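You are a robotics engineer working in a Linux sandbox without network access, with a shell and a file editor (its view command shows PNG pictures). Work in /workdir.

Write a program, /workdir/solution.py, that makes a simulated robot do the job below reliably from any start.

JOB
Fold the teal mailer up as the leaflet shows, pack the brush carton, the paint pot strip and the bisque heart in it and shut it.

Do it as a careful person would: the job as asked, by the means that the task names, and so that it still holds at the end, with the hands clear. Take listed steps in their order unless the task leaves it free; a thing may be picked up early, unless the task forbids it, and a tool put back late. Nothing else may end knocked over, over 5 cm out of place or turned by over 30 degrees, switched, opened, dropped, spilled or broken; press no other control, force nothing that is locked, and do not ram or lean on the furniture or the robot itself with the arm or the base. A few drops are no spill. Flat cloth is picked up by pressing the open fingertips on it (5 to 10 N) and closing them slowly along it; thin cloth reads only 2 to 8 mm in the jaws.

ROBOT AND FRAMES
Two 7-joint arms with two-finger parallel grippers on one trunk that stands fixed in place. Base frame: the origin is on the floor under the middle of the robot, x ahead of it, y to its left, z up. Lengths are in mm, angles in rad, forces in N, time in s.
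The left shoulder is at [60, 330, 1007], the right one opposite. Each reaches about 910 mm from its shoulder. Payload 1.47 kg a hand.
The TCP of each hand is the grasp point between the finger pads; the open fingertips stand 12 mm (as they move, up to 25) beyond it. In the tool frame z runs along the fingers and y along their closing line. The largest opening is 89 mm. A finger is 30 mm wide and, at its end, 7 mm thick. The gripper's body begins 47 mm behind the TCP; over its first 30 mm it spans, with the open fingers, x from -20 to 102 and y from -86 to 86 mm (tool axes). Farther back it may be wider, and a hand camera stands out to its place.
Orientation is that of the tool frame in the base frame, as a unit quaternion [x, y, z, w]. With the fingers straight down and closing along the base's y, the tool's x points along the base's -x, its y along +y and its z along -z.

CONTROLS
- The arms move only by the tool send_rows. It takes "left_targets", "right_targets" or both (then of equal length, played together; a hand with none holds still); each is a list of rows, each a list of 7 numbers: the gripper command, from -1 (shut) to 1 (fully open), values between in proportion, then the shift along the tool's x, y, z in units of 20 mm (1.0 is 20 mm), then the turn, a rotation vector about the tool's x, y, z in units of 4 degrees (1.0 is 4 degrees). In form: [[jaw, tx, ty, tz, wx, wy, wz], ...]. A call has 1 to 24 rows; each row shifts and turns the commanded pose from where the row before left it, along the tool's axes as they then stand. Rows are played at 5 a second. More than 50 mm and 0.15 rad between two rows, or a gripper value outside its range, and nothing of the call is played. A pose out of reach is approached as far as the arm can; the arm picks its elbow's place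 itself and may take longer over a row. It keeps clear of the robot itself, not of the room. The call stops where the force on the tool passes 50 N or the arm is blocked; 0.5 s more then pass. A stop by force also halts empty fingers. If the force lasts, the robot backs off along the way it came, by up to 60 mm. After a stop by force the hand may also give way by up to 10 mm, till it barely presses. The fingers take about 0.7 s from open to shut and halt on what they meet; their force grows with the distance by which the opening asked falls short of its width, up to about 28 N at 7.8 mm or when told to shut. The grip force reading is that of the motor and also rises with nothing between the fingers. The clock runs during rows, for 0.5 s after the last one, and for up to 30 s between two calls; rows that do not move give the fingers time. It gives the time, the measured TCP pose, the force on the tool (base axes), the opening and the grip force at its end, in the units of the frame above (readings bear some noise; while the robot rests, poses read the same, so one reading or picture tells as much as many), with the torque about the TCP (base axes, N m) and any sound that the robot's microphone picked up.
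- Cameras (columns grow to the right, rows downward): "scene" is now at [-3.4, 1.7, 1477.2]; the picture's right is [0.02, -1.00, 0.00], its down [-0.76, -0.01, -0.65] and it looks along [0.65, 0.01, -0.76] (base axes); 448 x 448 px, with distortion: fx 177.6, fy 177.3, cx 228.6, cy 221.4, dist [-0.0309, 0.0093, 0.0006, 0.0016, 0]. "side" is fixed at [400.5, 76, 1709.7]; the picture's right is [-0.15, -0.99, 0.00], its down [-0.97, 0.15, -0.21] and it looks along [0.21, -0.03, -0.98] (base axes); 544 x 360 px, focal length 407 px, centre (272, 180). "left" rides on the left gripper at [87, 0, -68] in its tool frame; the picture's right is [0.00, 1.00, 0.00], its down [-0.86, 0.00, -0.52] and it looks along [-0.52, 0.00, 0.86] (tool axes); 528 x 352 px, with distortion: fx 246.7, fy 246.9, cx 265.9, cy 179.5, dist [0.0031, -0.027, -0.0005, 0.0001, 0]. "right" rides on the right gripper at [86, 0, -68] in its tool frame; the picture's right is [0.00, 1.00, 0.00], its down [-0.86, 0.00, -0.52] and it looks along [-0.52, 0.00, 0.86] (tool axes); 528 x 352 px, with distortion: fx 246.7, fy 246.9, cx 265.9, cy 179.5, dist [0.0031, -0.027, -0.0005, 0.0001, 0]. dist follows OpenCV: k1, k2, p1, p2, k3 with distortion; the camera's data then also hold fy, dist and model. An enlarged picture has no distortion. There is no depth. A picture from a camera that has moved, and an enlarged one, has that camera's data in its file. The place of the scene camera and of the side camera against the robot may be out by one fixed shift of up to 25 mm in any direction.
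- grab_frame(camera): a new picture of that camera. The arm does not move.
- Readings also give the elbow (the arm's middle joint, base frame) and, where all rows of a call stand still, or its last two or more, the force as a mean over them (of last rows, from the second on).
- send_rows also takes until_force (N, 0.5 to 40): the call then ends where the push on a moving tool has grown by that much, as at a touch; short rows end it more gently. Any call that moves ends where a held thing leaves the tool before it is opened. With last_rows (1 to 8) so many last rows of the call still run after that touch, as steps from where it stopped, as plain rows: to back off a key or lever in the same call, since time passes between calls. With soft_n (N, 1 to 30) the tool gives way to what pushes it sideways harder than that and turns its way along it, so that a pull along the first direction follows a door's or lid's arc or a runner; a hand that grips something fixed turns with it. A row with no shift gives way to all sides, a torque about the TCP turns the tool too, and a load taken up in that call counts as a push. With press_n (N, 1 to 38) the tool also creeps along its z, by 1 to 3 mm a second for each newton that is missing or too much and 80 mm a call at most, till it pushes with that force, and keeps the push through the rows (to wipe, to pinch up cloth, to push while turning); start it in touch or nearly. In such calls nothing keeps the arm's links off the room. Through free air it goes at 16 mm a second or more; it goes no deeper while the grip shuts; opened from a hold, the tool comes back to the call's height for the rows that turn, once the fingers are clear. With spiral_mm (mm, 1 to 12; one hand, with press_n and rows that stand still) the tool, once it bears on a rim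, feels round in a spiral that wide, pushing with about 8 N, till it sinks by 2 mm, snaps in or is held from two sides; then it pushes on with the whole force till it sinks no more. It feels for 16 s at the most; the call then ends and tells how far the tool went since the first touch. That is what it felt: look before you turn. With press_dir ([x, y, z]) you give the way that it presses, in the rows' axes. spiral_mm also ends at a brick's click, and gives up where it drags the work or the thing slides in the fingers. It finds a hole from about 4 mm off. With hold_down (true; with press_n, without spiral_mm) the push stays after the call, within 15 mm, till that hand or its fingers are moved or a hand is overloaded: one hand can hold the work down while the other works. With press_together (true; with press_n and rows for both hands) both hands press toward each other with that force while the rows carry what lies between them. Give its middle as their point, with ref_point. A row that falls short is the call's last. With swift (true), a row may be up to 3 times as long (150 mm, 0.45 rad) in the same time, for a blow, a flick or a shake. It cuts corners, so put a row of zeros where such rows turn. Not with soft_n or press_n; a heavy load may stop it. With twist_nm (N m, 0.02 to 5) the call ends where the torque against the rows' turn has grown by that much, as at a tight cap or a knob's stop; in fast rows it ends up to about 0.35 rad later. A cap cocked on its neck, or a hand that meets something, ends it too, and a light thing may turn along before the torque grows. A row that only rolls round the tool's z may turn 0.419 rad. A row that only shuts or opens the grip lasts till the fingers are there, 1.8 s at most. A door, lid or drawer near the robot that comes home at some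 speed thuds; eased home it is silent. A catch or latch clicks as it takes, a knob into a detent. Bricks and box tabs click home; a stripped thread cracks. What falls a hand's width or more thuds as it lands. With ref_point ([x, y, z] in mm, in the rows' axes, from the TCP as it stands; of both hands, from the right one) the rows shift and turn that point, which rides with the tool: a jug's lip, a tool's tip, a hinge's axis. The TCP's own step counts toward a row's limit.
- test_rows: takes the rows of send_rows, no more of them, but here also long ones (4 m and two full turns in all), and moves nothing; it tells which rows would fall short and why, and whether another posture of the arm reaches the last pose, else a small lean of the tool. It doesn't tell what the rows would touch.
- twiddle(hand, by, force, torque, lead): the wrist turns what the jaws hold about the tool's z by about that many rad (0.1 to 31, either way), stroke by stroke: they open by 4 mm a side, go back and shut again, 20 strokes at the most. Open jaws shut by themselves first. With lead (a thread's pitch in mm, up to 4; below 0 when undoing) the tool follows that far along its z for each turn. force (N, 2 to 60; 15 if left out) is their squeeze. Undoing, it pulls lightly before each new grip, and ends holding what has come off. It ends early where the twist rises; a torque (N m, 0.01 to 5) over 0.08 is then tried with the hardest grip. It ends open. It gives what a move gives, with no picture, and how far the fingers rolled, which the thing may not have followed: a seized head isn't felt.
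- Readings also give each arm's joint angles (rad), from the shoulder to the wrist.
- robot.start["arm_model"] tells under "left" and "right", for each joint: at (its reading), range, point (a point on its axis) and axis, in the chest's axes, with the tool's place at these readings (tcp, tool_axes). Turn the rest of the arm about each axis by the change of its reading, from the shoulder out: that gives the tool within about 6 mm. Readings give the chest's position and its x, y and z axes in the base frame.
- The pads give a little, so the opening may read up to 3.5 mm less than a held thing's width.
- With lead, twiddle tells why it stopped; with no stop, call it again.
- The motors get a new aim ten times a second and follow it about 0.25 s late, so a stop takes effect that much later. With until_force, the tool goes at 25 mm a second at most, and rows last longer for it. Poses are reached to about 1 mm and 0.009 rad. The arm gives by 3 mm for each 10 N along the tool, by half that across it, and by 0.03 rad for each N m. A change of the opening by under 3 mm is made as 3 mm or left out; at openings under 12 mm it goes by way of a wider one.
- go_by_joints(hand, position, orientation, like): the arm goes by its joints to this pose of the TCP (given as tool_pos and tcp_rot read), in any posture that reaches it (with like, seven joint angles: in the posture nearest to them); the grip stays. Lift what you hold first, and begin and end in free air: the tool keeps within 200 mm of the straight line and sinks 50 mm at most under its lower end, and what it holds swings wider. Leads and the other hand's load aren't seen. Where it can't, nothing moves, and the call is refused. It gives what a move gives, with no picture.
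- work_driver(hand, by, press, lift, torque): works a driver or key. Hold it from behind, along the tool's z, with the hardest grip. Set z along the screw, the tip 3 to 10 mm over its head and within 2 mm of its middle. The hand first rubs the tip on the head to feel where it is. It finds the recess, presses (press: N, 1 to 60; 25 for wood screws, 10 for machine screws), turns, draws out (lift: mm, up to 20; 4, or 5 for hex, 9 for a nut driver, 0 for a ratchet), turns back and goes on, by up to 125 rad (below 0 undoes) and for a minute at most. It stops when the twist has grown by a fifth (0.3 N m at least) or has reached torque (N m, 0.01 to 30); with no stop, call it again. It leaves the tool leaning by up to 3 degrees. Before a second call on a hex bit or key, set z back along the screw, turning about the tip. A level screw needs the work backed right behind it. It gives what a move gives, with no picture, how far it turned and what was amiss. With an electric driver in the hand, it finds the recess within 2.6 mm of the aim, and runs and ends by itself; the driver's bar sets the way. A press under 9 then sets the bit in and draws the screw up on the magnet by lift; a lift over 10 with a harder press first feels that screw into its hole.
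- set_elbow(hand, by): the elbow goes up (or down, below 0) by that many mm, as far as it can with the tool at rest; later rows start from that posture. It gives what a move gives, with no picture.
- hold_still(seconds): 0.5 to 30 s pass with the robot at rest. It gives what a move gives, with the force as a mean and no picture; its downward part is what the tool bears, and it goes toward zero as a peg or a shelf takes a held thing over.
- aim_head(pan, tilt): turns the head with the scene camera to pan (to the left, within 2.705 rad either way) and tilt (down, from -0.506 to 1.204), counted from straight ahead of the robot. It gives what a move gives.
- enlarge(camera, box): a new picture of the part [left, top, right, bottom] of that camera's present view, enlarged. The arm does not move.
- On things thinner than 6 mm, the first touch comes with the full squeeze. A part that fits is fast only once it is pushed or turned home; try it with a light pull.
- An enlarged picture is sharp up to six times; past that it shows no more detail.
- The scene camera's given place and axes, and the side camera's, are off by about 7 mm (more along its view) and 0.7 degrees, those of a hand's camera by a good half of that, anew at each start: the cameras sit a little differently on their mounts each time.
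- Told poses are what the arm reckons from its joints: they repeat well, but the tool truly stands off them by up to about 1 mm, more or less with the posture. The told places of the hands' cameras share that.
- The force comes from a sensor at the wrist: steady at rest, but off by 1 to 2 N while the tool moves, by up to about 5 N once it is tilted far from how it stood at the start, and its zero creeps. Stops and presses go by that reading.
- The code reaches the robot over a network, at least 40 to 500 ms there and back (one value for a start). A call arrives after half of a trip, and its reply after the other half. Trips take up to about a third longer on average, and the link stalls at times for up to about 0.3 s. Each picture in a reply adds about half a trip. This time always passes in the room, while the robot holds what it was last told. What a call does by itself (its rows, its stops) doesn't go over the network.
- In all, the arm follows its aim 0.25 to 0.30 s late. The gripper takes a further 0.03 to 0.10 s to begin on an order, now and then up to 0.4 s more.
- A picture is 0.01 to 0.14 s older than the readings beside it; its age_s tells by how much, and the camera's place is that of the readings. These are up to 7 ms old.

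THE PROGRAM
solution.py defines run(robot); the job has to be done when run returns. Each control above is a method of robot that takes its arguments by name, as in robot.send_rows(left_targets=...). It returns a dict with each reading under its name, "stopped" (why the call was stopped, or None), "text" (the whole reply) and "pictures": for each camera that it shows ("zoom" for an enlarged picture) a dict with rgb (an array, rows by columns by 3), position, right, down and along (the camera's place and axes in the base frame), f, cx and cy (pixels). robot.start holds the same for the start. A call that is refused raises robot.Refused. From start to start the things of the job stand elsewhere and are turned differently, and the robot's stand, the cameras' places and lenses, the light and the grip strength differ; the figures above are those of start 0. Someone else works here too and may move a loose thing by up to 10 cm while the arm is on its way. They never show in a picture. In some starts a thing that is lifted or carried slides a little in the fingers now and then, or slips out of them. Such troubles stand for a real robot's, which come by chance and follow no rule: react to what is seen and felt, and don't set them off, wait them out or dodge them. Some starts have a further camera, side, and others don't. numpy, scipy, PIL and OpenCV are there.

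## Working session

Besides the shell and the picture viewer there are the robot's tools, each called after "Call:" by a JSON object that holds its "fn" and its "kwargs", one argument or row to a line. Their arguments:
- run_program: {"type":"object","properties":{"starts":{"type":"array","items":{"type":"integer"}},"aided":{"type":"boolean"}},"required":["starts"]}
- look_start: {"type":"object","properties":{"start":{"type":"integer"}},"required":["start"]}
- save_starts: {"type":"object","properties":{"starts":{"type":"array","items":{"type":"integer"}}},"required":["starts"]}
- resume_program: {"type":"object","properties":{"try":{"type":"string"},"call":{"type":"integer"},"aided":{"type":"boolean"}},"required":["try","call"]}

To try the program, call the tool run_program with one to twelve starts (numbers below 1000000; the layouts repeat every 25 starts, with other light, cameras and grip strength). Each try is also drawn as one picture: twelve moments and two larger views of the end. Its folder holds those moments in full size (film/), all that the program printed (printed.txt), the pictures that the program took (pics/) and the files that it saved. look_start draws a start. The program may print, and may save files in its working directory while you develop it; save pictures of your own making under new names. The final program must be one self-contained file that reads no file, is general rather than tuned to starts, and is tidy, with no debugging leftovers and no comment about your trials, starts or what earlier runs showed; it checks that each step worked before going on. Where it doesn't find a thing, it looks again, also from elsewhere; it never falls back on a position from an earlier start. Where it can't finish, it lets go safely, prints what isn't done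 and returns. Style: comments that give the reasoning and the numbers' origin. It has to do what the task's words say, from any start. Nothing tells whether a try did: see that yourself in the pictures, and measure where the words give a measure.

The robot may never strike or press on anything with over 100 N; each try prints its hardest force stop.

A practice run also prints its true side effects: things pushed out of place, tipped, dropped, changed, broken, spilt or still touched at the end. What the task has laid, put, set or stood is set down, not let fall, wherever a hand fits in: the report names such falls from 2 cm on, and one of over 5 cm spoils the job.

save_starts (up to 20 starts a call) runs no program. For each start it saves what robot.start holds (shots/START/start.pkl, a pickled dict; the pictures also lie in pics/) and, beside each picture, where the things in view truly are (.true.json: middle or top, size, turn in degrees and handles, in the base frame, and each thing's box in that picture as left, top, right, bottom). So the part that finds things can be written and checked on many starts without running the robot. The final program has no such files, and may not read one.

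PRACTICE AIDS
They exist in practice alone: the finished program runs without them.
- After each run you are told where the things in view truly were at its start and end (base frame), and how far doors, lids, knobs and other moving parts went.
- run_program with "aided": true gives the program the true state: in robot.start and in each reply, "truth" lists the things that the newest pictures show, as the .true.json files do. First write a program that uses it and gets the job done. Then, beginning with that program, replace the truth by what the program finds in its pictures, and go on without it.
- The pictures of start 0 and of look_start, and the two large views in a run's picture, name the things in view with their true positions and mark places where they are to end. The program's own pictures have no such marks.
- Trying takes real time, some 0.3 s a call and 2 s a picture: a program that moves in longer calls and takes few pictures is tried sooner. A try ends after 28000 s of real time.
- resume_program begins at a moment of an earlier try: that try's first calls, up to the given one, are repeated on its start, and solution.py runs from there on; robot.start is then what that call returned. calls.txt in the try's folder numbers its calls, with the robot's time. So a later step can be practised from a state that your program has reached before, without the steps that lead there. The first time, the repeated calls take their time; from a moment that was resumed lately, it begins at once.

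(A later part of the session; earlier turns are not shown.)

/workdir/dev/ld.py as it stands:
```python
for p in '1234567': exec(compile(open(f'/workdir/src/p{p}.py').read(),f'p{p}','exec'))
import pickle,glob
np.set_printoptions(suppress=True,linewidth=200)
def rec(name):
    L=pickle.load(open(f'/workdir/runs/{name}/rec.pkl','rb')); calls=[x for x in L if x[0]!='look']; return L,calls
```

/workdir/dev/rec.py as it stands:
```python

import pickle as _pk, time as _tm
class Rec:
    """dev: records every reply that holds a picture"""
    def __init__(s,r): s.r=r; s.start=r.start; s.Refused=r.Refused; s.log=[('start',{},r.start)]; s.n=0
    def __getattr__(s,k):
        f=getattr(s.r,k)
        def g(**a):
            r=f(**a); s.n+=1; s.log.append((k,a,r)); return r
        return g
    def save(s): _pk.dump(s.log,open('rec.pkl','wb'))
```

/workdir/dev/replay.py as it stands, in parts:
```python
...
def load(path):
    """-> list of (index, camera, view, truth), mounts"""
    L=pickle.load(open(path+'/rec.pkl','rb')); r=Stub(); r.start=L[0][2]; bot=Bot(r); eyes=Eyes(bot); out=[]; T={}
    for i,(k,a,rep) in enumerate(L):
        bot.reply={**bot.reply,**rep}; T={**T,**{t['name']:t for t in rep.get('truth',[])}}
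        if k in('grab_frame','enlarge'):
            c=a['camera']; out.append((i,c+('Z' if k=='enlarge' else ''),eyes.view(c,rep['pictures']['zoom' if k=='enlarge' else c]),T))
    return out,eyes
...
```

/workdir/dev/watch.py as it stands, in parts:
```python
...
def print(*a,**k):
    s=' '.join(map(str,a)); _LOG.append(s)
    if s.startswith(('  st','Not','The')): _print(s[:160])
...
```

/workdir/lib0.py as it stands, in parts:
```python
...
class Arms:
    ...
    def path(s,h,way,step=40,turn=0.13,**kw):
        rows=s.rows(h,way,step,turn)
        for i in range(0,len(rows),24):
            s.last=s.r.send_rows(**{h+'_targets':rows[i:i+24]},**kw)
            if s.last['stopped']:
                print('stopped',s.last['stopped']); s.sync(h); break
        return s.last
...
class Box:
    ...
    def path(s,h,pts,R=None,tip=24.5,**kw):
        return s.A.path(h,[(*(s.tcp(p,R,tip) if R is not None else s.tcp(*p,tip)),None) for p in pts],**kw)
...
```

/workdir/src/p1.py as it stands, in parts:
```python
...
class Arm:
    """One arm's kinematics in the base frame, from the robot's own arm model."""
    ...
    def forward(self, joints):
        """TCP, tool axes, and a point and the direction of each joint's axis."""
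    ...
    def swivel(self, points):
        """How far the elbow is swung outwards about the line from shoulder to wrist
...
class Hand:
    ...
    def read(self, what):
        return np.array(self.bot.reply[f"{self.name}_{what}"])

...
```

```bash
cd /workdir && cat > dev/contacts.py <<'E'
"""dev: right-arm states at blocks and near the post/table in recorded runs"""
import sys
exec(open('/workdir/dev/ld.py').read())
sys.path.insert(0,'/workdir')
LAY={}
for ns,v in (((0,2,7,20,24),(480,98)),((19,),(480,-2)),((1,5,8,9,10,23),(430,-2)),((11,12,13,14,21),(430,48)),((4,6,15,17),(430,98)),((3,16,22),(430,148)),((18,),(430,-52))):
    for n in ns: LAY[n]=v
rows=[]
for d in sorted(glob.glob('/workdir/runs/05[1268]_start*')):
    name=d.split('/')[-1]
    try: L,C=rec(name)
    except Exception as e: continue
    edge,yc=LAY[int(name.split('start')[1])%25]; A=Arm(C[0][2],'right')
    for i,(k,a,r) in enumerate(C):
        if 'right_joint angles' not in r or k=='start': continue
        st=r.get('stopped') or ''
        q=np.array(r['right_joint angles']); tcp,tool,P,ax=A.forward(q)
        if P[5][2]<960 or 'blocked' in st: rows.append(dict(name=name,i=i,edge=edge,yc=yc,q=q,P=P,ax=ax,tcp=tcp,tool=tool,blocked='blocked' in st and 'right' in st,st=st,F=r['right_force'],sw=A.swivel(P)[0]))
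pickle.dump(rows,open('/workdir/dev/contacts.pkl','wb'))
print(len(rows))
for r in rows:
    if r['blocked']:
        o=np.array([r['edge'],r['yc'],750]); P,ax=r['P'],r['ax']; knee=P[5]+ax[4]*((P[3]-P[5])@ax[4])
        print(r['name'],r['i'],r['edge'],r['yc'],'sw %.0f'%r['sw'],'knee',np.round(knee-o),'wr',np.round(P[5]-o),'a6',np.round(ax[5],2),'tcp',np.round(r['tcp']-o),'F',np.round(r['F']),'fore' if 'forearm' in r['st'] else r['st'][45:70])
E
python3 dev/contacts.py
```

```text
1698
051_start22 256 430 148 sw 65 knee [  -1. -463.  277.] wr [-110. -197.   92.] a6 [-0.22  0.49  0.84] tcp [ 58. -12.  28.] F [ 0. -1.  1.] fore
051_start22 287 430 148 sw 65 knee [  -1. -463.  279.] wr [-110. -198.   92.] a6 [-0.22  0.5   0.84] tcp [ 58. -13.  27.] F [ 0. -1.  1.] fore
051_start22 318 430 148 sw 65 knee [  -1. -465.  279.] wr [-110. -199.   93.] a6 [-0.23  0.49  0.84] tcp [ 58. -13.  28.] F [-0. -1.  1.] fore
051_start22 349 430 148 sw 65 knee [  -0. -466.  278.] wr [-103. -198.   92.] a6 [-0.22  0.5   0.84] tcp [ 66. -13.  26.] F [ 1. -2.  1.] fore
051_start3 245 430 148 sw 65 knee [  -0. -466.  276.] wr [-102. -197.   90.] a6 [-0.22  0.5   0.84] tcp [ 67. -13.  25.] F [-0. -2.  1.] fore
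051_start3 276 430 148 sw 65 knee [  -0. -466.  274.] wr [-104. -196.   90.] a6 [-0.21  0.49  0.84] tcp [ 65. -13.  26.] F [ 1. -3.  1.] fore
051_start3 307 430 148 sw 65 knee [  -1. -460.  278.] wr [-112. -194.   92.] a6 [-0.22  0.49  0.84] tcp [ 58. -10.  29.] F [-1. -1.  0.] fore
051_start3 338 430 148 sw 65 knee [  -0. -465.  278.] wr [-101. -196.   92.] a6 [-0.22  0.5   0.84] tcp [ 69. -12.  27.] F [-0. -2.  1.] fore
051_start3 339 430 148 sw 65 knee [  -0. -463.  278.] wr [-103. -195.   92.] a6 [-0.22  0.5   0.84] tcp [ 66. -12.  27.] F [-1. -1.  0.] fore
056_start29 233 430 98 sw 34 knee [ -12. -417.  356.] wr [ -32. -247.   60.] a6 [-0.67  0.62  0.41] tcp [134. -51.  31.] F [-0.  0.  0.] ocked; the commanded pose
056_start39 245 430 48 sw 35 knee [ -14. -408.  356.] wr [ -29. -236.   60.] a6 [-0.67  0.63  0.4 ] tcp [138. -42.  31.] F [-1.  0.  1.] ocked; the commanded pose
056_start40 229 430 98 sw 35 knee [ -12. -411.  355.] wr [ -30. -238.   60.] a6 [-0.66  0.63  0.41] tcp [137. -43.  31.] F [ 0. -1. -0.] ocked; the commanded pose
056_start42 222 430 98 sw 34 knee [ -13. -410.  358.] wr [ -32. -240.   61.] a6 [-0.67  0.63  0.4 ] tcp [135. -45.  31.] F [-0.  0. -0.] ocked; the commanded pose
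058_start53 253 430 148 sw 62 knee [  -1. -453.  289.] wr [-101. -193.   90.] a6 [-0.14  0.57  0.81] tcp [110. -57.  32.] F [ 2.  0. -1.] fore
058_start53 284 430 148 sw 60 knee [  -3. -443.  296.] wr [-109. -191.   90.] a6 [-0.15  0.59  0.8 ] tcp [106. -60.  33.] F [ 2.  1. -1.] fore
058_start53 315 430 148 sw 60 knee [  -2. -446.  291.] wr [-101. -190.   87.] a6 [-0.14  0.58  0.8 ] tcp [114. -57.  29.] F [ 2.  0. -1.] fore
058_start53 346 430 148 sw 63 knee [  -1. -452.  282.] wr [-105. -189.   90.] a6 [-0.11  0.56  0.82] tcp [109. -59.  30.] F [ 2. -0. -1.] fore
058_start54 241 430 98 sw 60 knee [  -2. -436.  295.] wr [ -81. -176.   87.] a6 [-0.27  0.55  0.79] tcp [103.  -4.  30.] F [ 2. -4.  1.] fore
058_start54 275 430 98 sw 61 knee [  -1. -437.  292.] wr [ -81. -173.   88.] a6 [-0.25  0.54  0.8 ] tcp [104.  -3.  31.] F [ 2. -3.  2.] fore
058_start54 309 430 98 sw 60 knee [  -3. -433.  298.] wr [ -90. -175.   90.] a6 [-0.26  0.55  0.79] tcp [98. -8. 34.] F [ 2. -2.  2.] fore
058_start54 344 430 98 sw 60 knee [  -2. -436.  293.] wr [ -84. -174.   88.] a6 [-0.24  0.55  0.8 ] tcp [103.  -6.  29.] F [ 2. -3.  2.] fore
058_start56 223 430 98 sw 65 knee [  -2. -447.  281.] wr [ -93. -175.   95.] a6 [-0.07  0.55  0.83] tcp [123. -48.  31.] F [ 1. -1.  1.] fore
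058_start56 257 430 98 sw 61 knee [  -1. -429.  293.] wr [ -87. -166.   91.] a6 [-0.25  0.54  0.8 ] tcp [97.  6. 35.] F [ 1. -2. -0.] fore
058_start56 291 430 98 sw 60 knee [  -3. -428.  300.] wr [ -92. -169.   94.] a6 [-0.27  0.54  0.8 ] tcp [93.  4. 39.] F [ 1. -1.  1.] fore
058_start56 325 430 98 sw 60 knee [  -1. -430.  294.] wr [ -83. -169.   89.] a6 [-0.26  0.54  0.8 ] tcp [101.   3.  33.] F [ 0. -2.  1.] fore
058_start64 286 430 48 sw 63 knee [  -4. -427.  282.] wr [ -63. -153.   85.] a6 [-0.22  0.54  0.81] tcp [126.  14.  26.] F [ 1. -2.  1.] fore
058_start64 322 430 48 sw 62 knee [  -3. -422.  285.] wr [ -66. -148.   88.] a6 [-0.2   0.54  0.82] tcp [125.  14.  27.] F [ 0. -2.  1.] fore
058_start65 228 430 98 sw 60 knee [  -3. -439.  299.] wr [ -88. -180.   92.] a6 [-0.16  0.58  0.8 ] tcp [124. -45.  35.] F [0. 0. 0.] ocked; the commanded pose
058_start65 260 430 98 sw 59 knee [  -2. -436.  294.] wr [ -78. -176.   85.] a6 [-0.16  0.59  0.79] tcp [136. -44.  29.] F [0. 0. 0.] fore
058_start65 294 430 98 sw 59 knee [  -3. -425.  299.] wr [ -94. -170.   90.] a6 [-0.27  0.55  0.79] tcp [91.  1. 35.] F [0. 0. 0.] fore
058_start65 326 430 98 sw 59 knee [  -2. -433.  295.] wr [ -80. -174.   85.] a6 [-0.15  0.59  0.79] tcp [135. -44.  29.] F [-0.  0.  0.] ocked; the commanded pose
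058_start67 225 430 98 sw 60 knee [  -1. -435.  293.] wr [ -80. -174.   86.] a6 [-0.27  0.55  0.79] tcp [104.  -2.  30.] F [ 1. -1. -0.] fore
058_start67 226 430 98 sw 60 knee [  -2. -435.  294.] wr [ -82. -174.   86.] a6 [-0.27  0.55  0.79] tcp [102.  -2.  31.] F [ 1. -1. -0.] fore
058_start67 259 430 98 sw 60 knee [  -3. -430.  297.] wr [ -93. -172.   91.] a6 [-0.25  0.55  0.8 ] tcp [95. -4. 35.] F [ 1. -2. -0.] fore
058_start67 293 430 98 sw 60 knee [  -3. -430.  299.] wr [ -91. -172.   91.] a6 [-0.24  0.56  0.79] tcp [99. -7. 33.] F [ 1. -1. -0.] fore
058_start67 328 430 98 sw 59 knee [  -3. -430.  302.] wr [ -88. -174.   90.] a6 [-0.26  0.56  0.78] tcp [103.  -9.  34.] F [ 1. -1. -1.] fore
058_start72 265 430 148 sw 60 knee [  -1. -454.  293.] wr [ -96. -197.   88.] a6 [-0.16  0.58  0.8 ] tcp [114. -59.  31.] F [-1. -1. -0.] fore
058_start72 296 430 148 sw 60 knee [  -3. -445.  297.] wr [-107. -193.   90.] a6 [-0.15  0.59  0.79] tcp [105. -59.  30.] F [-0. -1. -0.] fore
058_start72 327 430 148 sw 58 knee [  -4. -440.  304.] wr [-102. -191.   90.] a6 [-0.18  0.6   0.78] tcp [111. -57.  35.] F [-0. -1. -0.] fore
058_start72 358 430 148 sw 58 knee [  -2. -442.  299.] wr [ -91. -189.   86.] a6 [-0.17  0.6   0.78] tcp [123. -55.  30.] F [-0. -1. -0.] ocked; the commanded pose
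```

```bash
cd /workdir && python3 - <<'E'
from PIL import Image
im=Image.open('runs/058_start54/film/09_406s.png'); print(im.size)
w,h=im.size
im.crop((int(w*0.3),int(h*0.3),int(w*0.95),int(h*0.8))).resize((1170,900),Image.LANCZOS).save('v/a.png')
E
```

```text
(640, 400)
```

View /workdir/v/a.png

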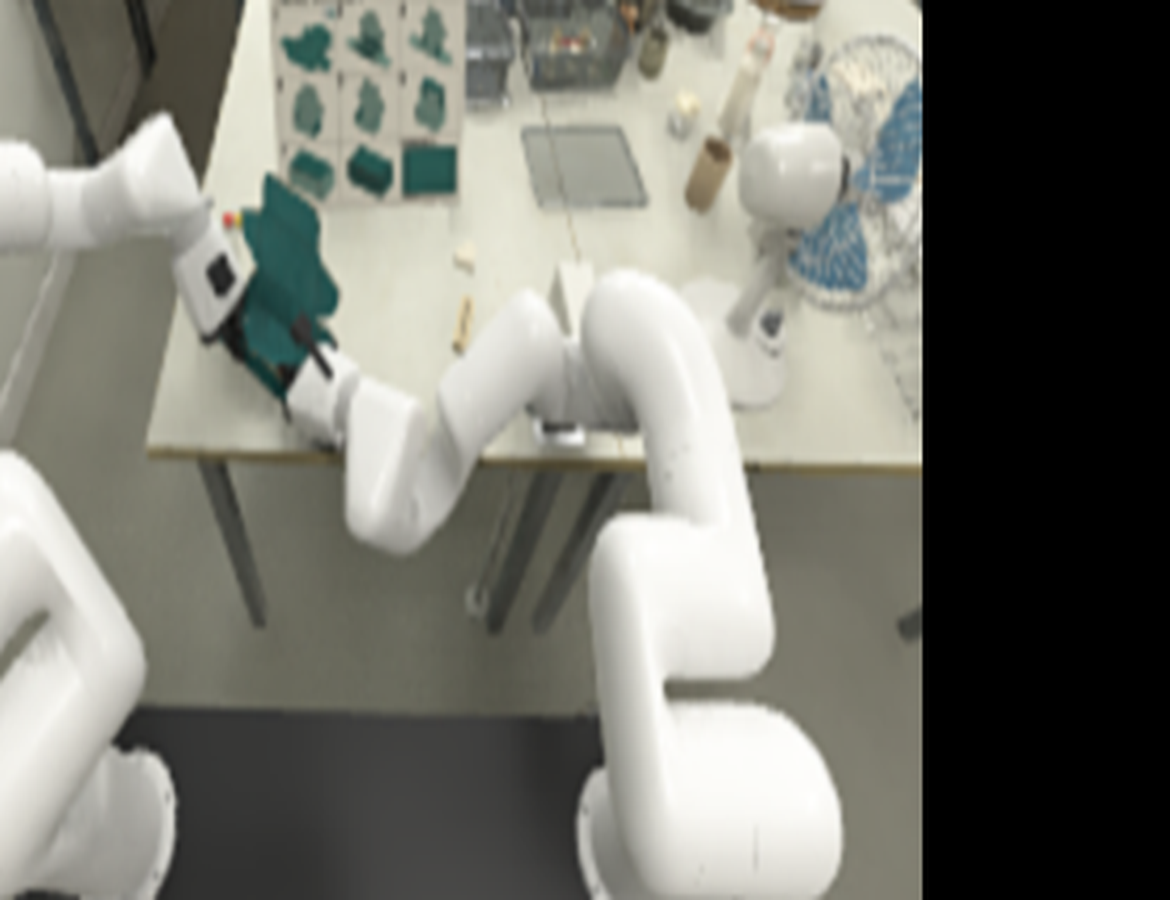

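```bash
cd /workdir && cat > dev/fitarm.py <<'E'
import pickle,numpy as np
np.set_printoptions(suppress=True,linewidth=200)
R=pickle.load(open('/workdir/dev/contacts.pkl','rb'))
def local(r,c):
    o=np.array([r['edge'],r['yc'],750]); P,ax=r['P'],r['ax']; knee=P[5]+ax[4]*((P[3]-P[5])@ax[4])
    u=(P[5]-knee)/np.linalg.norm(P[5]-knee); a=ax[3]; b=np.cross(u,a)
    d=o+c-knee; return np.array([d@u,d@a,d@b]), (P[3]-knee)@b
c=np.array([33,-400,171])
print('blocked')
for r in R:
    if r['blocked'] and r['P'][5][0]-r['edge']<-50:
        l,e=local(r,c); print(r['name'],r['i'],np.round(l),round(np.hypot(*l[1:])),round(e),np.round(r['q'],2))
free=sorted((np.hypot(*local(r,c)[0][1:]),k) for k,r in enumerate(R) if not r['blocked'] and 0<local(r,c)[0][0]<342)
print('free')
for d,k in free[:45]:
    r=R[k]; print(r['name'],r['i'],np.round(local(r,c)[0]),round(d),'sw %.0f'%r['sw'],np.round(r['q'],2))
E
python3 dev/fitarm.py
```

```text
blocked
051_start22 256 [ 96. -56.  64.] 85 -78 [-0.18  1.37  1.01  2.15 -0.17 -0.77 -1.14]
051_start22 287 [ 97. -57.  64.] 86 -78 [-0.18  1.37  1.01  2.16 -0.16 -0.77 -1.14]
051_start22 318 [ 99. -55.  65.] 85 -78 [-0.19  1.37  1.01  2.16 -0.17 -0.76 -1.14]
051_start22 349 [100. -54.  63.] 83 -78 [-0.19  1.38  1.01  2.14 -0.17 -0.74 -1.14]
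051_start3 245 [ 99. -53.  62.] 82 -78 [-0.18  1.38  1.01  2.13 -0.17 -0.75 -1.14]
051_start3 276 [ 97. -52.  63.] 81 -78 [-0.18  1.39  1.01  2.13 -0.17 -0.76 -1.14]
051_start3 307 [ 94. -59.  63.] 86 -78 [-0.17  1.37  1.01  2.15 -0.16 -0.78 -1.13]
051_start3 338 [100. -55.  62.] 83 -78 [-0.18  1.38  1.01  2.13 -0.16 -0.74 -1.14]
051_start3 339 [ 98. -56.  62.] 84 -78 [-0.18  1.37  1.01  2.13 -0.16 -0.75 -1.14]
058_start53 253 [ 99. -69.  59.] 90 -77 [-0.14  1.34  0.98  2.12 -0.03 -0.98 -1.07]
058_start53 284 [ 96. -79.  58.] 98 -77 [-0.12  1.31  0.96  2.13 -0.01 -1.02 -1.03]
058_start53 315 [ 96. -73.  56.] 92 -77 [-0.12  1.33  0.96  2.1  -0.02 -0.99 -1.04]
058_start53 346 [ 93. -65.  59.] 88 -77 [-0.14  1.36  1.    2.12 -0.01 -1.   -1.09]
058_start54 241 [ 95. -79.  53.] 95 -77 [-0.23  1.31  0.96  2.14 -0.21 -0.78 -1.02]
058_start54 275 [ 92. -77.  53.] 93 -77 [-0.24  1.33  0.97  2.14 -0.2  -0.78 -1.04]
058_start54 309 [ 93. -83.  55.] 100 -77 [-0.23  1.3   0.96  2.17 -0.18 -0.82 -1.02]
058_start54 344 [ 92. -78.  54.] 94 -77 [-0.23  1.32  0.96  2.15 -0.18 -0.8  -1.04]
058_start56 223 [ 88. -65.  59.] 88 -77 [-0.28  1.36  1.01  2.18 -0.05 -0.96 -1.13]
058_start56 257 [ 86. -84.  51.] 98 -77 [-0.22  1.32  0.97  2.14 -0.18 -0.79 -1.05]
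058_start56 291 [ 89. -89.  52.] 103 -77 [-0.22  1.3   0.97  2.17 -0.18 -0.81 -1.03]
058_start56 325 [ 89. -83.  51.] 97 -77 [-0.22  1.32  0.96  2.14 -0.19 -0.78 -1.03]
058_start64 286 [ 79. -74.  53.] 91 -78 [-0.35  1.35  0.98  2.15 -0.25 -0.72 -1.07]
058_start64 322 [ 76. -79.  52.] 95 -78 [-0.34  1.35  0.98  2.15 -0.21 -0.75 -1.09]
058_start65 228 [ 98. -80.  57.] 98 -77 [-0.25  1.3   0.96  2.18 -0.09 -0.94 -1.03]
058_start65 260 [ 95. -77.  52.] 93 -77 [-0.23  1.32  0.95  2.13 -0.1  -0.93 -1.02]
058_start65 294 [ 87. -89.  53.] 103 -77 [-0.21  1.3   0.96  2.17 -0.19 -0.82 -1.02]
058_start65 326 [ 93. -80.  52.] 95 -77 [-0.22  1.31  0.95  2.13 -0.08 -0.94 -1.02]
058_start67 225 [ 93. -77.  52.] 93 -77 [-0.23  1.32  0.96  2.14 -0.21 -0.78 -1.02]
058_start67 226 [ 93. -78.  53.] 94 -77 [-0.23  1.32  0.96  2.14 -0.22 -0.78 -1.01]
058_start67 259 [ 89. -85.  54.] 101 -77 [-0.22  1.31  0.96  2.17 -0.18 -0.83 -1.03]
058_start67 293 [ 91. -86.  54.] 101 -77 [-0.22  1.3   0.96  2.17 -0.16 -0.83 -1.03]
058_start67 328 [ 94. -87.  53.] 102 -77 [-0.22  1.29  0.95  2.16 -0.18 -0.83 -1.02]
058_start72 265 [104. -69.  58.] 90 -77 [-0.14  1.33  0.96  2.11 -0.05 -0.96 -1.04]
058_start72 296 [ 98. -78.  58.] 97 -77 [-0.12  1.31  0.96  2.13 -0.01 -1.   -1.03]
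058_start72 327 [102. -85.  55.] 102 -77 [-0.1   1.29  0.95  2.12 -0.02 -1.   -1.  ]
058_start72 358 [101. -80.  52.] 95 -77 [-0.1   1.31  0.94  2.07 -0.02 -0.97 -1.  ]
free
051_start10 231 [189.  32.  62.] 70 sw 72 [-0.88  1.48  1.05  2.17 -0.72 -0.19 -1.  ]
051_start10 236 [123. -26.  65.] 70 sw 65 [-0.64  1.39  0.99  2.14 -0.62 -0.39 -0.95]
051_start10 237 [123. -26.  65.] 70 sw 65 [-0.64  1.39  0.99  2.14 -0.62 -0.39 -0.95]
051_start10 235 [123. -28.  67.] 72 sw 65 [-0.63  1.39  0.99  2.15 -0.61 -0.4  -0.95]
051_start10 238 [122. -30.  66.] 73 sw 64 [-0.63  1.38  0.98  2.15 -0.61 -0.4  -0.94]
051_start10 234 [141. -10.  73.] 74 sw 66 [-0.71  1.39  0.99  2.2  -0.65 -0.38 -0.96]
051_start18 229 [152.  20.  79.] 81 sw 73 [-0.9   1.49  1.06  2.17 -0.75 -0.17 -0.99]
051_start10 239 [151.  -5.  81.] 81 sw 64 [-0.74  1.36  0.97  2.26 -0.66 -0.4  -0.95]
051_start0 247 [189.  15.  81.] 82 sw 70 [-0.56  1.46  1.07  2.   -0.42 -0.3  -1.13]
051_start7 238 [191.  16.  81.] 83 sw 70 [-0.56  1.46  1.08  2.   -0.41 -0.3  -1.14]
051_start2 245 [193.  20.  81.] 84 sw 70 [-0.57  1.47  1.08  2.01 -0.42 -0.3  -1.14]
051_start24 218 [188.  14.  86.] 87 sw 69 [-0.56  1.45  1.06  2.03 -0.41 -0.34 -1.12]
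051_start18 234 [ 87. -46.  75.] 88 sw 66 [-0.66  1.4   1.    2.15 -0.63 -0.36 -0.95]
051_start18 235 [ 88. -46.  75.] 88 sw 66 [-0.66  1.4   1.    2.15 -0.63 -0.36 -0.95]
051_start10 233 [142.  -8.  88.] 88 sw 64 [-0.73  1.35  0.96  2.31 -0.64 -0.45 -0.97]
051_start7 244 [126. -27.  84.] 89 sw 68 [-0.36  1.46  1.07  1.92 -0.3  -0.4  -1.15]
051_start7 243 [126. -27.  84.] 89 sw 68 [-0.36  1.46  1.07  1.92 -0.3  -0.4  -1.15]
051_start2 250 [127. -27.  85.] 89 sw 68 [-0.36  1.45  1.06  1.93 -0.32 -0.41 -1.13]
051_start2 251 [127. -27.  85.] 89 sw 68 [-0.36  1.45  1.06  1.93 -0.32 -0.4  -1.13]
051_start18 233 [ 86. -47.  76.] 89 sw 66 [-0.66  1.4   1.    2.16 -0.63 -0.37 -0.96]
051_start18 232 [104. -31.  84.] 89 sw 66 [-0.73  1.39  1.    2.21 -0.66 -0.36 -0.96]
051_start18 236 [ 87. -48.  76.] 89 sw 65 [-0.66  1.39  1.    2.16 -0.63 -0.37 -0.95]
051_start0 252 [124. -30.  85.] 90 sw 68 [-0.35  1.45  1.06  1.92 -0.31 -0.4  -1.14]
051_start0 253 [124. -30.  85.] 90 sw 68 [-0.35  1.45  1.06  1.92 -0.31 -0.4  -1.14]
051_start7 242 [124. -28.  86.] 90 sw 68 [-0.36  1.45  1.07  1.93 -0.3  -0.41 -1.15]
051_start2 249 [125. -28.  86.] 90 sw 68 [-0.36  1.45  1.06  1.94 -0.31 -0.42 -1.13]
058_start64 285 [ 86. -70.  57.] 90 sw 63 [-0.38  1.35  0.98  2.18 -0.26 -0.72 -1.08]
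051_start2 252 [124. -29.  86.] 91 sw 67 [-0.35  1.45  1.06  1.94 -0.32 -0.41 -1.13]
051_start7 245 [123. -30.  86.] 91 sw 68 [-0.35  1.45  1.06  1.93 -0.29 -0.42 -1.15]
051_start0 254 [124. -30.  85.] 91 sw 68 [-0.35  1.45  1.06  1.93 -0.3  -0.41 -1.14]
051_start0 251 [123. -30.  86.] 91 sw 68 [-0.35  1.45  1.06  1.93 -0.3  -0.41 -1.14]
058_start64 287 [ 80. -74.  53.] 91 sw 63 [-0.35  1.35  0.98  2.15 -0.25 -0.72 -1.07]
058_start54 272 [ 97. -74.  54.] 91 sw 60 [-0.24  1.32  0.96  2.14 -0.1  -0.93 -1.03]
051_start10 232 [163.  12.  90.] 91 sw 66 [-0.81  1.36  0.97  2.32 -0.68 -0.4  -0.98]
058_start54 341 [ 96. -74.  54.] 92 sw 60 [-0.24  1.32  0.96  2.14 -0.09 -0.94 -1.03]
058_start64 282 [ 92. -65.  65.] 92 sw 63 [-0.41  1.33  0.98  2.24 -0.16 -0.89 -1.08]
058_start65 259 [ 96. -76.  53.] 92 sw 60 [-0.23  1.32  0.95  2.13 -0.09 -0.92 -1.02]
058_start54 238 [100. -76.  53.] 92 sw 59 [-0.24  1.31  0.95  2.14 -0.1  -0.92 -1.02]
051_start24 223 [123. -33.  87.] 93 sw 67 [-0.35  1.44  1.05  1.94 -0.31 -0.44 -1.12]
051_start24 224 [123. -33.  87.] 93 sw 67 [-0.35  1.44  1.05  1.94 -0.31 -0.44 -1.12]
058_start56 254 [ 95. -76.  52.] 93 sw 60 [-0.24  1.32  0.96  2.13 -0.09 -0.93 -1.03]
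051_start2 248 [143. -15.  91.] 93 sw 68 [-0.43  1.44  1.06  2.01 -0.34 -0.41 -1.14]
051_start22 255 [ 67. -64.  67.] 93 sw 67 [-0.14  1.39  1.03  2.23 -0.13 -0.88 -1.17]
058_start67 256 [ 94. -76.  53.] 93 sw 60 [-0.24  1.32  0.96  2.14 -0.09 -0.94 -1.03]
051_start7 241 [142. -16.  91.] 93 sw 68 [-0.43  1.44  1.06  2.   -0.31 -0.42 -1.16]
```

```bash
cd /workdir && cat > dev/fitarm2.py <<'E'
import pickle,numpy as np
np.set_printoptions(suppress=True,linewidth=200)
R=pickle.load(open('/workdir/dev/contacts.pkl','rb'))
for r in R:
    if r['blocked'] and r['P'][5][0]-r['edge']<-50:
        o=np.array([r['edge'],r['yc'],750]); P,ax=r['P'],r['ax']; knee=P[5]+ax[4]*((P[3]-P[5])@ax[4])
        print(r['name'],r['i'],'elbow',np.round(P[3]-o),'a4',np.round(ax[3],2),'knee',np.round(knee-o),'a3',np.round(ax[2],2))
E
python3 dev/fitarm2.py; cat dev/mkres.py; cat dev/e3.py; python3 - <<'E'
import pickle
s=pickle.load(open('/workdir/shots/4/start.pkl','rb'))
for k,v in s['arm_model']['right'].items(): print(k,v)
import json,glob
for f in glob.glob('/workdir/shots/4/**/*scene*.true.json',recursive=True):
    for t in json.load(open(f)): 
        if 'mailer' not in t['name']: print(t)
E
```

```text
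051_start22 256 elbow [ -74. -486.  287.] a4 [-0.07  0.55  0.83] knee [  -1. -463.  277.] a3 [ 0.96 -0.18  0.2 ]
051_start22 287 elbow [ -74. -487.  289.] a4 [-0.07  0.55  0.83] knee [  -1. -463.  279.] a3 [ 0.96 -0.18  0.2 ]
051_start22 318 elbow [ -74. -489.  288.] a4 [-0.07  0.55  0.83] knee [  -1. -465.  279.] a3 [ 0.96 -0.18  0.2 ]
051_start22 349 elbow [ -74. -488.  287.] a4 [-0.06  0.55  0.83] knee [  -0. -466.  278.] a3 [ 0.96 -0.18  0.19]
051_start3 245 elbow [ -74. -488.  285.] a4 [-0.06  0.55  0.83] knee [  -0. -466.  276.] a3 [ 0.97 -0.18  0.19]
051_start3 276 elbow [ -74. -488.  284.] a4 [-0.06  0.55  0.83] knee [  -0. -466.  274.] a3 [ 0.97 -0.18  0.18]
051_start3 307 elbow [ -74. -484.  288.] a4 [-0.07  0.55  0.83] knee [  -1. -460.  278.] a3 [ 0.97 -0.17  0.2 ]
051_start3 338 elbow [ -74. -487.  286.] a4 [-0.06  0.55  0.83] knee [  -0. -465.  278.] a3 [ 0.96 -0.18  0.19]
051_start3 339 elbow [ -74. -486.  287.] a4 [-0.07  0.55  0.83] knee [  -0. -463.  278.] a3 [ 0.97 -0.17  0.2 ]
058_start53 253 elbow [ -75. -476.  295.] a4 [-0.11  0.58  0.81] knee [  -1. -453.  289.] a3 [ 0.96 -0.14  0.23]
058_start53 284 elbow [ -76. -469.  302.] a4 [-0.14  0.59  0.8 ] knee [  -3. -443.  296.] a3 [ 0.96 -0.11  0.25]
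058_start53 315 elbow [ -75. -470.  297.] a4 [-0.13  0.59  0.8 ] knee [  -2. -446.  291.] a3 [ 0.96 -0.12  0.24]
058_start53 346 elbow [ -74. -476.  290.] a4 [-0.1   0.56  0.82] knee [  -1. -452.  282.] a3 [ 0.97 -0.14  0.21]
058_start54 241 elbow [ -77. -453.  302.] a4 [-0.07  0.61  0.79] knee [  -2. -436.  295.] a3 [ 0.94 -0.22  0.25]
058_start54 275 elbow [ -76. -454.  299.] a4 [-0.06  0.6   0.8 ] knee [  -1. -437.  292.] a3 [ 0.94 -0.23  0.24]
058_start54 309 elbow [ -77. -452.  306.] a4 [-0.08  0.61  0.79] knee [  -3. -433.  298.] a3 [ 0.94 -0.22  0.27]
058_start54 344 elbow [ -77. -454.  300.] a4 [-0.06  0.6   0.8 ] knee [  -2. -436.  293.] a3 [ 0.94 -0.22  0.25]
058_start56 223 elbow [ -77. -465.  291.] a4 [-0.02  0.56  0.83] knee [  -2. -447.  281.] a3 [ 0.94 -0.27  0.21]
058_start56 257 elbow [ -76. -448.  300.] a4 [-0.08  0.59  0.8 ] knee [  -1. -429.  293.] a3 [ 0.95 -0.21  0.25]
058_start56 291 elbow [ -77. -448.  306.] a4 [-0.09  0.6   0.8 ] knee [  -3. -428.  300.] a3 [ 0.94 -0.21  0.27]
058_start56 325 elbow [ -76. -449.  301.] a4 [-0.08  0.6   0.8 ] knee [  -1. -430.  294.] a3 [ 0.95 -0.21  0.25]
058_start64 286 elbow [ -80. -436.  292.] a4 [0.02 0.59 0.81] knee [  -4. -427.  282.] a3 [ 0.92 -0.33  0.22]
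058_start64 322 elbow [ -80. -433.  294.] a4 [0.01 0.59 0.81] knee [  -3. -422.  285.] a3 [ 0.92 -0.32  0.22]
058_start65 228 elbow [ -78. -458.  306.] a4 [-0.07  0.61  0.79] knee [  -3. -439.  299.] a3 [ 0.93 -0.24  0.27]
058_start65 260 elbow [ -77. -453.  301.] a4 [-0.07  0.61  0.79] knee [  -2. -436.  294.] a3 [ 0.94 -0.22  0.25]
058_start65 294 elbow [ -77. -446.  306.] a4 [-0.09  0.61  0.79] knee [  -3. -425.  299.] a3 [ 0.94 -0.2   0.27]
058_start65 326 elbow [ -77. -450.  302.] a4 [-0.07  0.61  0.79] knee [  -2. -433.  295.] a3 [ 0.94 -0.21  0.25]
058_start67 225 elbow [ -77. -453.  300.] a4 [-0.06  0.61  0.79] knee [  -1. -435.  293.] a3 [ 0.94 -0.22  0.25]
058_start67 226 elbow [ -77. -452.  301.] a4 [-0.07  0.61  0.79] knee [  -2. -435.  294.] a3 [ 0.94 -0.22  0.25]
058_start67 259 elbow [ -77. -450.  305.] a4 [-0.08  0.6   0.79] knee [  -3. -430.  297.] a3 [ 0.94 -0.21  0.26]
058_start67 293 elbow [ -77. -450.  306.] a4 [-0.09  0.61  0.79] knee [  -3. -430.  299.] a3 [ 0.94 -0.21  0.27]
058_start67 328 elbow [ -78. -449.  308.] a4 [-0.09  0.62  0.78] knee [  -3. -430.  302.] a3 [ 0.94 -0.21  0.28]
058_start72 265 elbow [ -75. -477.  299.] a4 [-0.12  0.59  0.8 ] knee [  -1. -454.  293.] a3 [ 0.96 -0.14  0.24]
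058_start72 296 elbow [ -76. -470.  303.] a4 [-0.14  0.59  0.79] knee [  -3. -445.  297.] a3 [ 0.96 -0.12  0.26]
058_start72 327 elbow [ -77. -466.  308.] a4 [-0.16  0.6   0.78] knee [  -4. -440.  304.] a3 [ 0.96 -0.1   0.28]
058_start72 358 elbow [ -76. -465.  302.] a4 [-0.15  0.61  0.78] knee [  -2. -442.  299.] a3 [ 0.96 -0.1   0.26]
"""mkres.py RUN CALL exp.py : solution.py that resumes with a rebuilt Job and runs exp(job)"""
import sys,base64,zlib
exec(open('/workdir/dev/ld.py').read())
name,call,exp=sys.argv[1],int(sys.argv[2]),sys.argv[3]
L,C=rec(name); n=0; table=None; look=None; after=None
for k,a,r in L:
    if k=='look':
        if n<=call: look=a
        elif after is None: after=a
    else: n+=1
s=C[0][2]
class Play:
    class Refused(Exception): pass
    start=s; i=0
    def __getattr__(self,k):
        def g(**a):
            Play.i+=1; assert C[Play.i][0]==k,(k,Play.i,C[Play.i][0]); return C[Play.i][2]
        return g
j=Job(Play()); j.survey(); table=dict(vars(j.table),frame=tuple(j.table.frame))
state=dict(start={k:s[k] for k in('arm_model','chest axes','chest position')},scene=s['pictures']['scene']['position'],table=table,box=(after or look)['box'],mounts=look['mounts'])
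rd=next(C[i][2] for i in range(call,0,-1) if 'left_tool_pos' in C[i][2]); state['read']={k:v for k,v in rd.items() if k!='pictures'}
blob=base64.b64encode(zlib.compress(pickle.dumps(state))).decode()
out=''.join(open(f'/workdir/src/p{p}.py').read() for p in '1234567')+open('/workdir/dev/rec.py').read()+open('/workdir/dev/watch.py').read()
out+=f'''
import base64,zlib
_S=_pk.loads(zlib.decompress(base64.b64decode("{blob}")))
def say(*a): _print(*a); _LOG.append(' '.join(map(str,a)))
def state(hand,tag=''):
    F=hand.read('force')@rotation(Z,hand.bot.frame.yaw); F[1]*=hand.side
    say(tag,np.round(hand.true_pose,1).tolist(),'F',np.round(F,1).tolist(),'clicks',hand.bot.clicks)
def truth(job,*names):
    T={{}}
    for c in('scene','left','right'): T.update({{t['name']:t for t in job.bot.call('grab_frame',camera=c).get('truth',[])}})
    say('   truth',{{n:round(T['teal mailer '+TN[n]]['now']) for n in names if 'teal mailer '+TN[n] in T}})
def run(robot):
    robot=Rec(robot)
    robot.start={{**_S['read'],**robot.start,**_S['start'],'pictures':{{'scene':{{'position':_S['scene']}}}}}}
    job=Job(robot); job.box=dict(_S['box']); job.eyes.mounts=_S['mounts']
    job.table=Table.__new__(Table); vars(job.table).update(_S['table']); job.table.frame=Frame(*job.table.frame)
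    job.bot.frame=frame_of(job.box); job.eyes.overview=job.eyes.grab('scene')
    for h in job.hands:
        roll=np.degrees(h.read('joint angles')[6])+330
        h.aim=Pose(spin=roll if h.side>0 else 360-roll,w=h.width); h.sync()
    try: exp(job)
    finally: open('log.txt','w').write('\\n'.join(_LOG)+'\\n'); robot.save()
'''+open(exp).read()
open('/workdir/solution.py','w').write(out); compile(out,'s','exec'); print('ok',len(out))
def exp(job):
    l,r=job.hands; l.aim=l.measured(0); r.aim=r.measured(0)
    job.bot.frame=frame_of(job.box)
    l.go(Pose(w=30)); l.go(Pose(y=60,z=115),Pose(-65,150,130)); job.rest(l)
    job.bot.frame=job.table.frame
    l.fly(Pose(400,330,250,270,0,20,0)); l.steer(35,Pose(400,300,120,270,0,45,0)); l.go(Pose(420,250,30,270,0,70,OPEN))
    say(l.true_pose)
    ims=[job.bot.call('grab_frame',camera='left')]
    job.bot.call('enlarge',camera='left',box=[110,0,420,206])
at [1.42663, -0.47037, -0.8608, 2.13367, -0.36041, 1.34321, -2.43334]
range [[-3.05433, 3.05433], [-2.02458, 2.05949], [-3.05433, 3.05433], [-0.05236, 3.15905], [-3.05433, 3.05433], [-1.65806, 3.10669], [-3.05433, 3.05433]]
point [[60.0, -330.0, 0.0], [60.0, -330.0, 0.0], [40.9, -461.4, 261.2], [84.7, -437.0, 276.7], [368.4, -230.1, 270.0], [368.4, -230.1, 270.0], [426.1, -180.7, 173.0]]
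axis [[0.0, 0.0, 1.0], [-0.9896, 0.1436, 0.0], [-0.0651, -0.4486, 0.8914], [-0.5479, 0.7626, 0.3438], [0.74, 0.6335, -0.2258], [-0.6503, 0.7597, 0.0002], [-0.0003, 0.0001, -1.0]]
slides [False, False, False, False, False, False, False]
tcp [426.1, -180.7, 23.2]
tool_axes [[-1.0, 0.0004, 0.0003], [0.0004, 1.0, 0.0001], [-0.0003, 0.0001, -1.0]]Traceback (most recent call last):
  File "<stdin>", line 7, in <module>
TypeError: string indices must be integers, not 'str'
```

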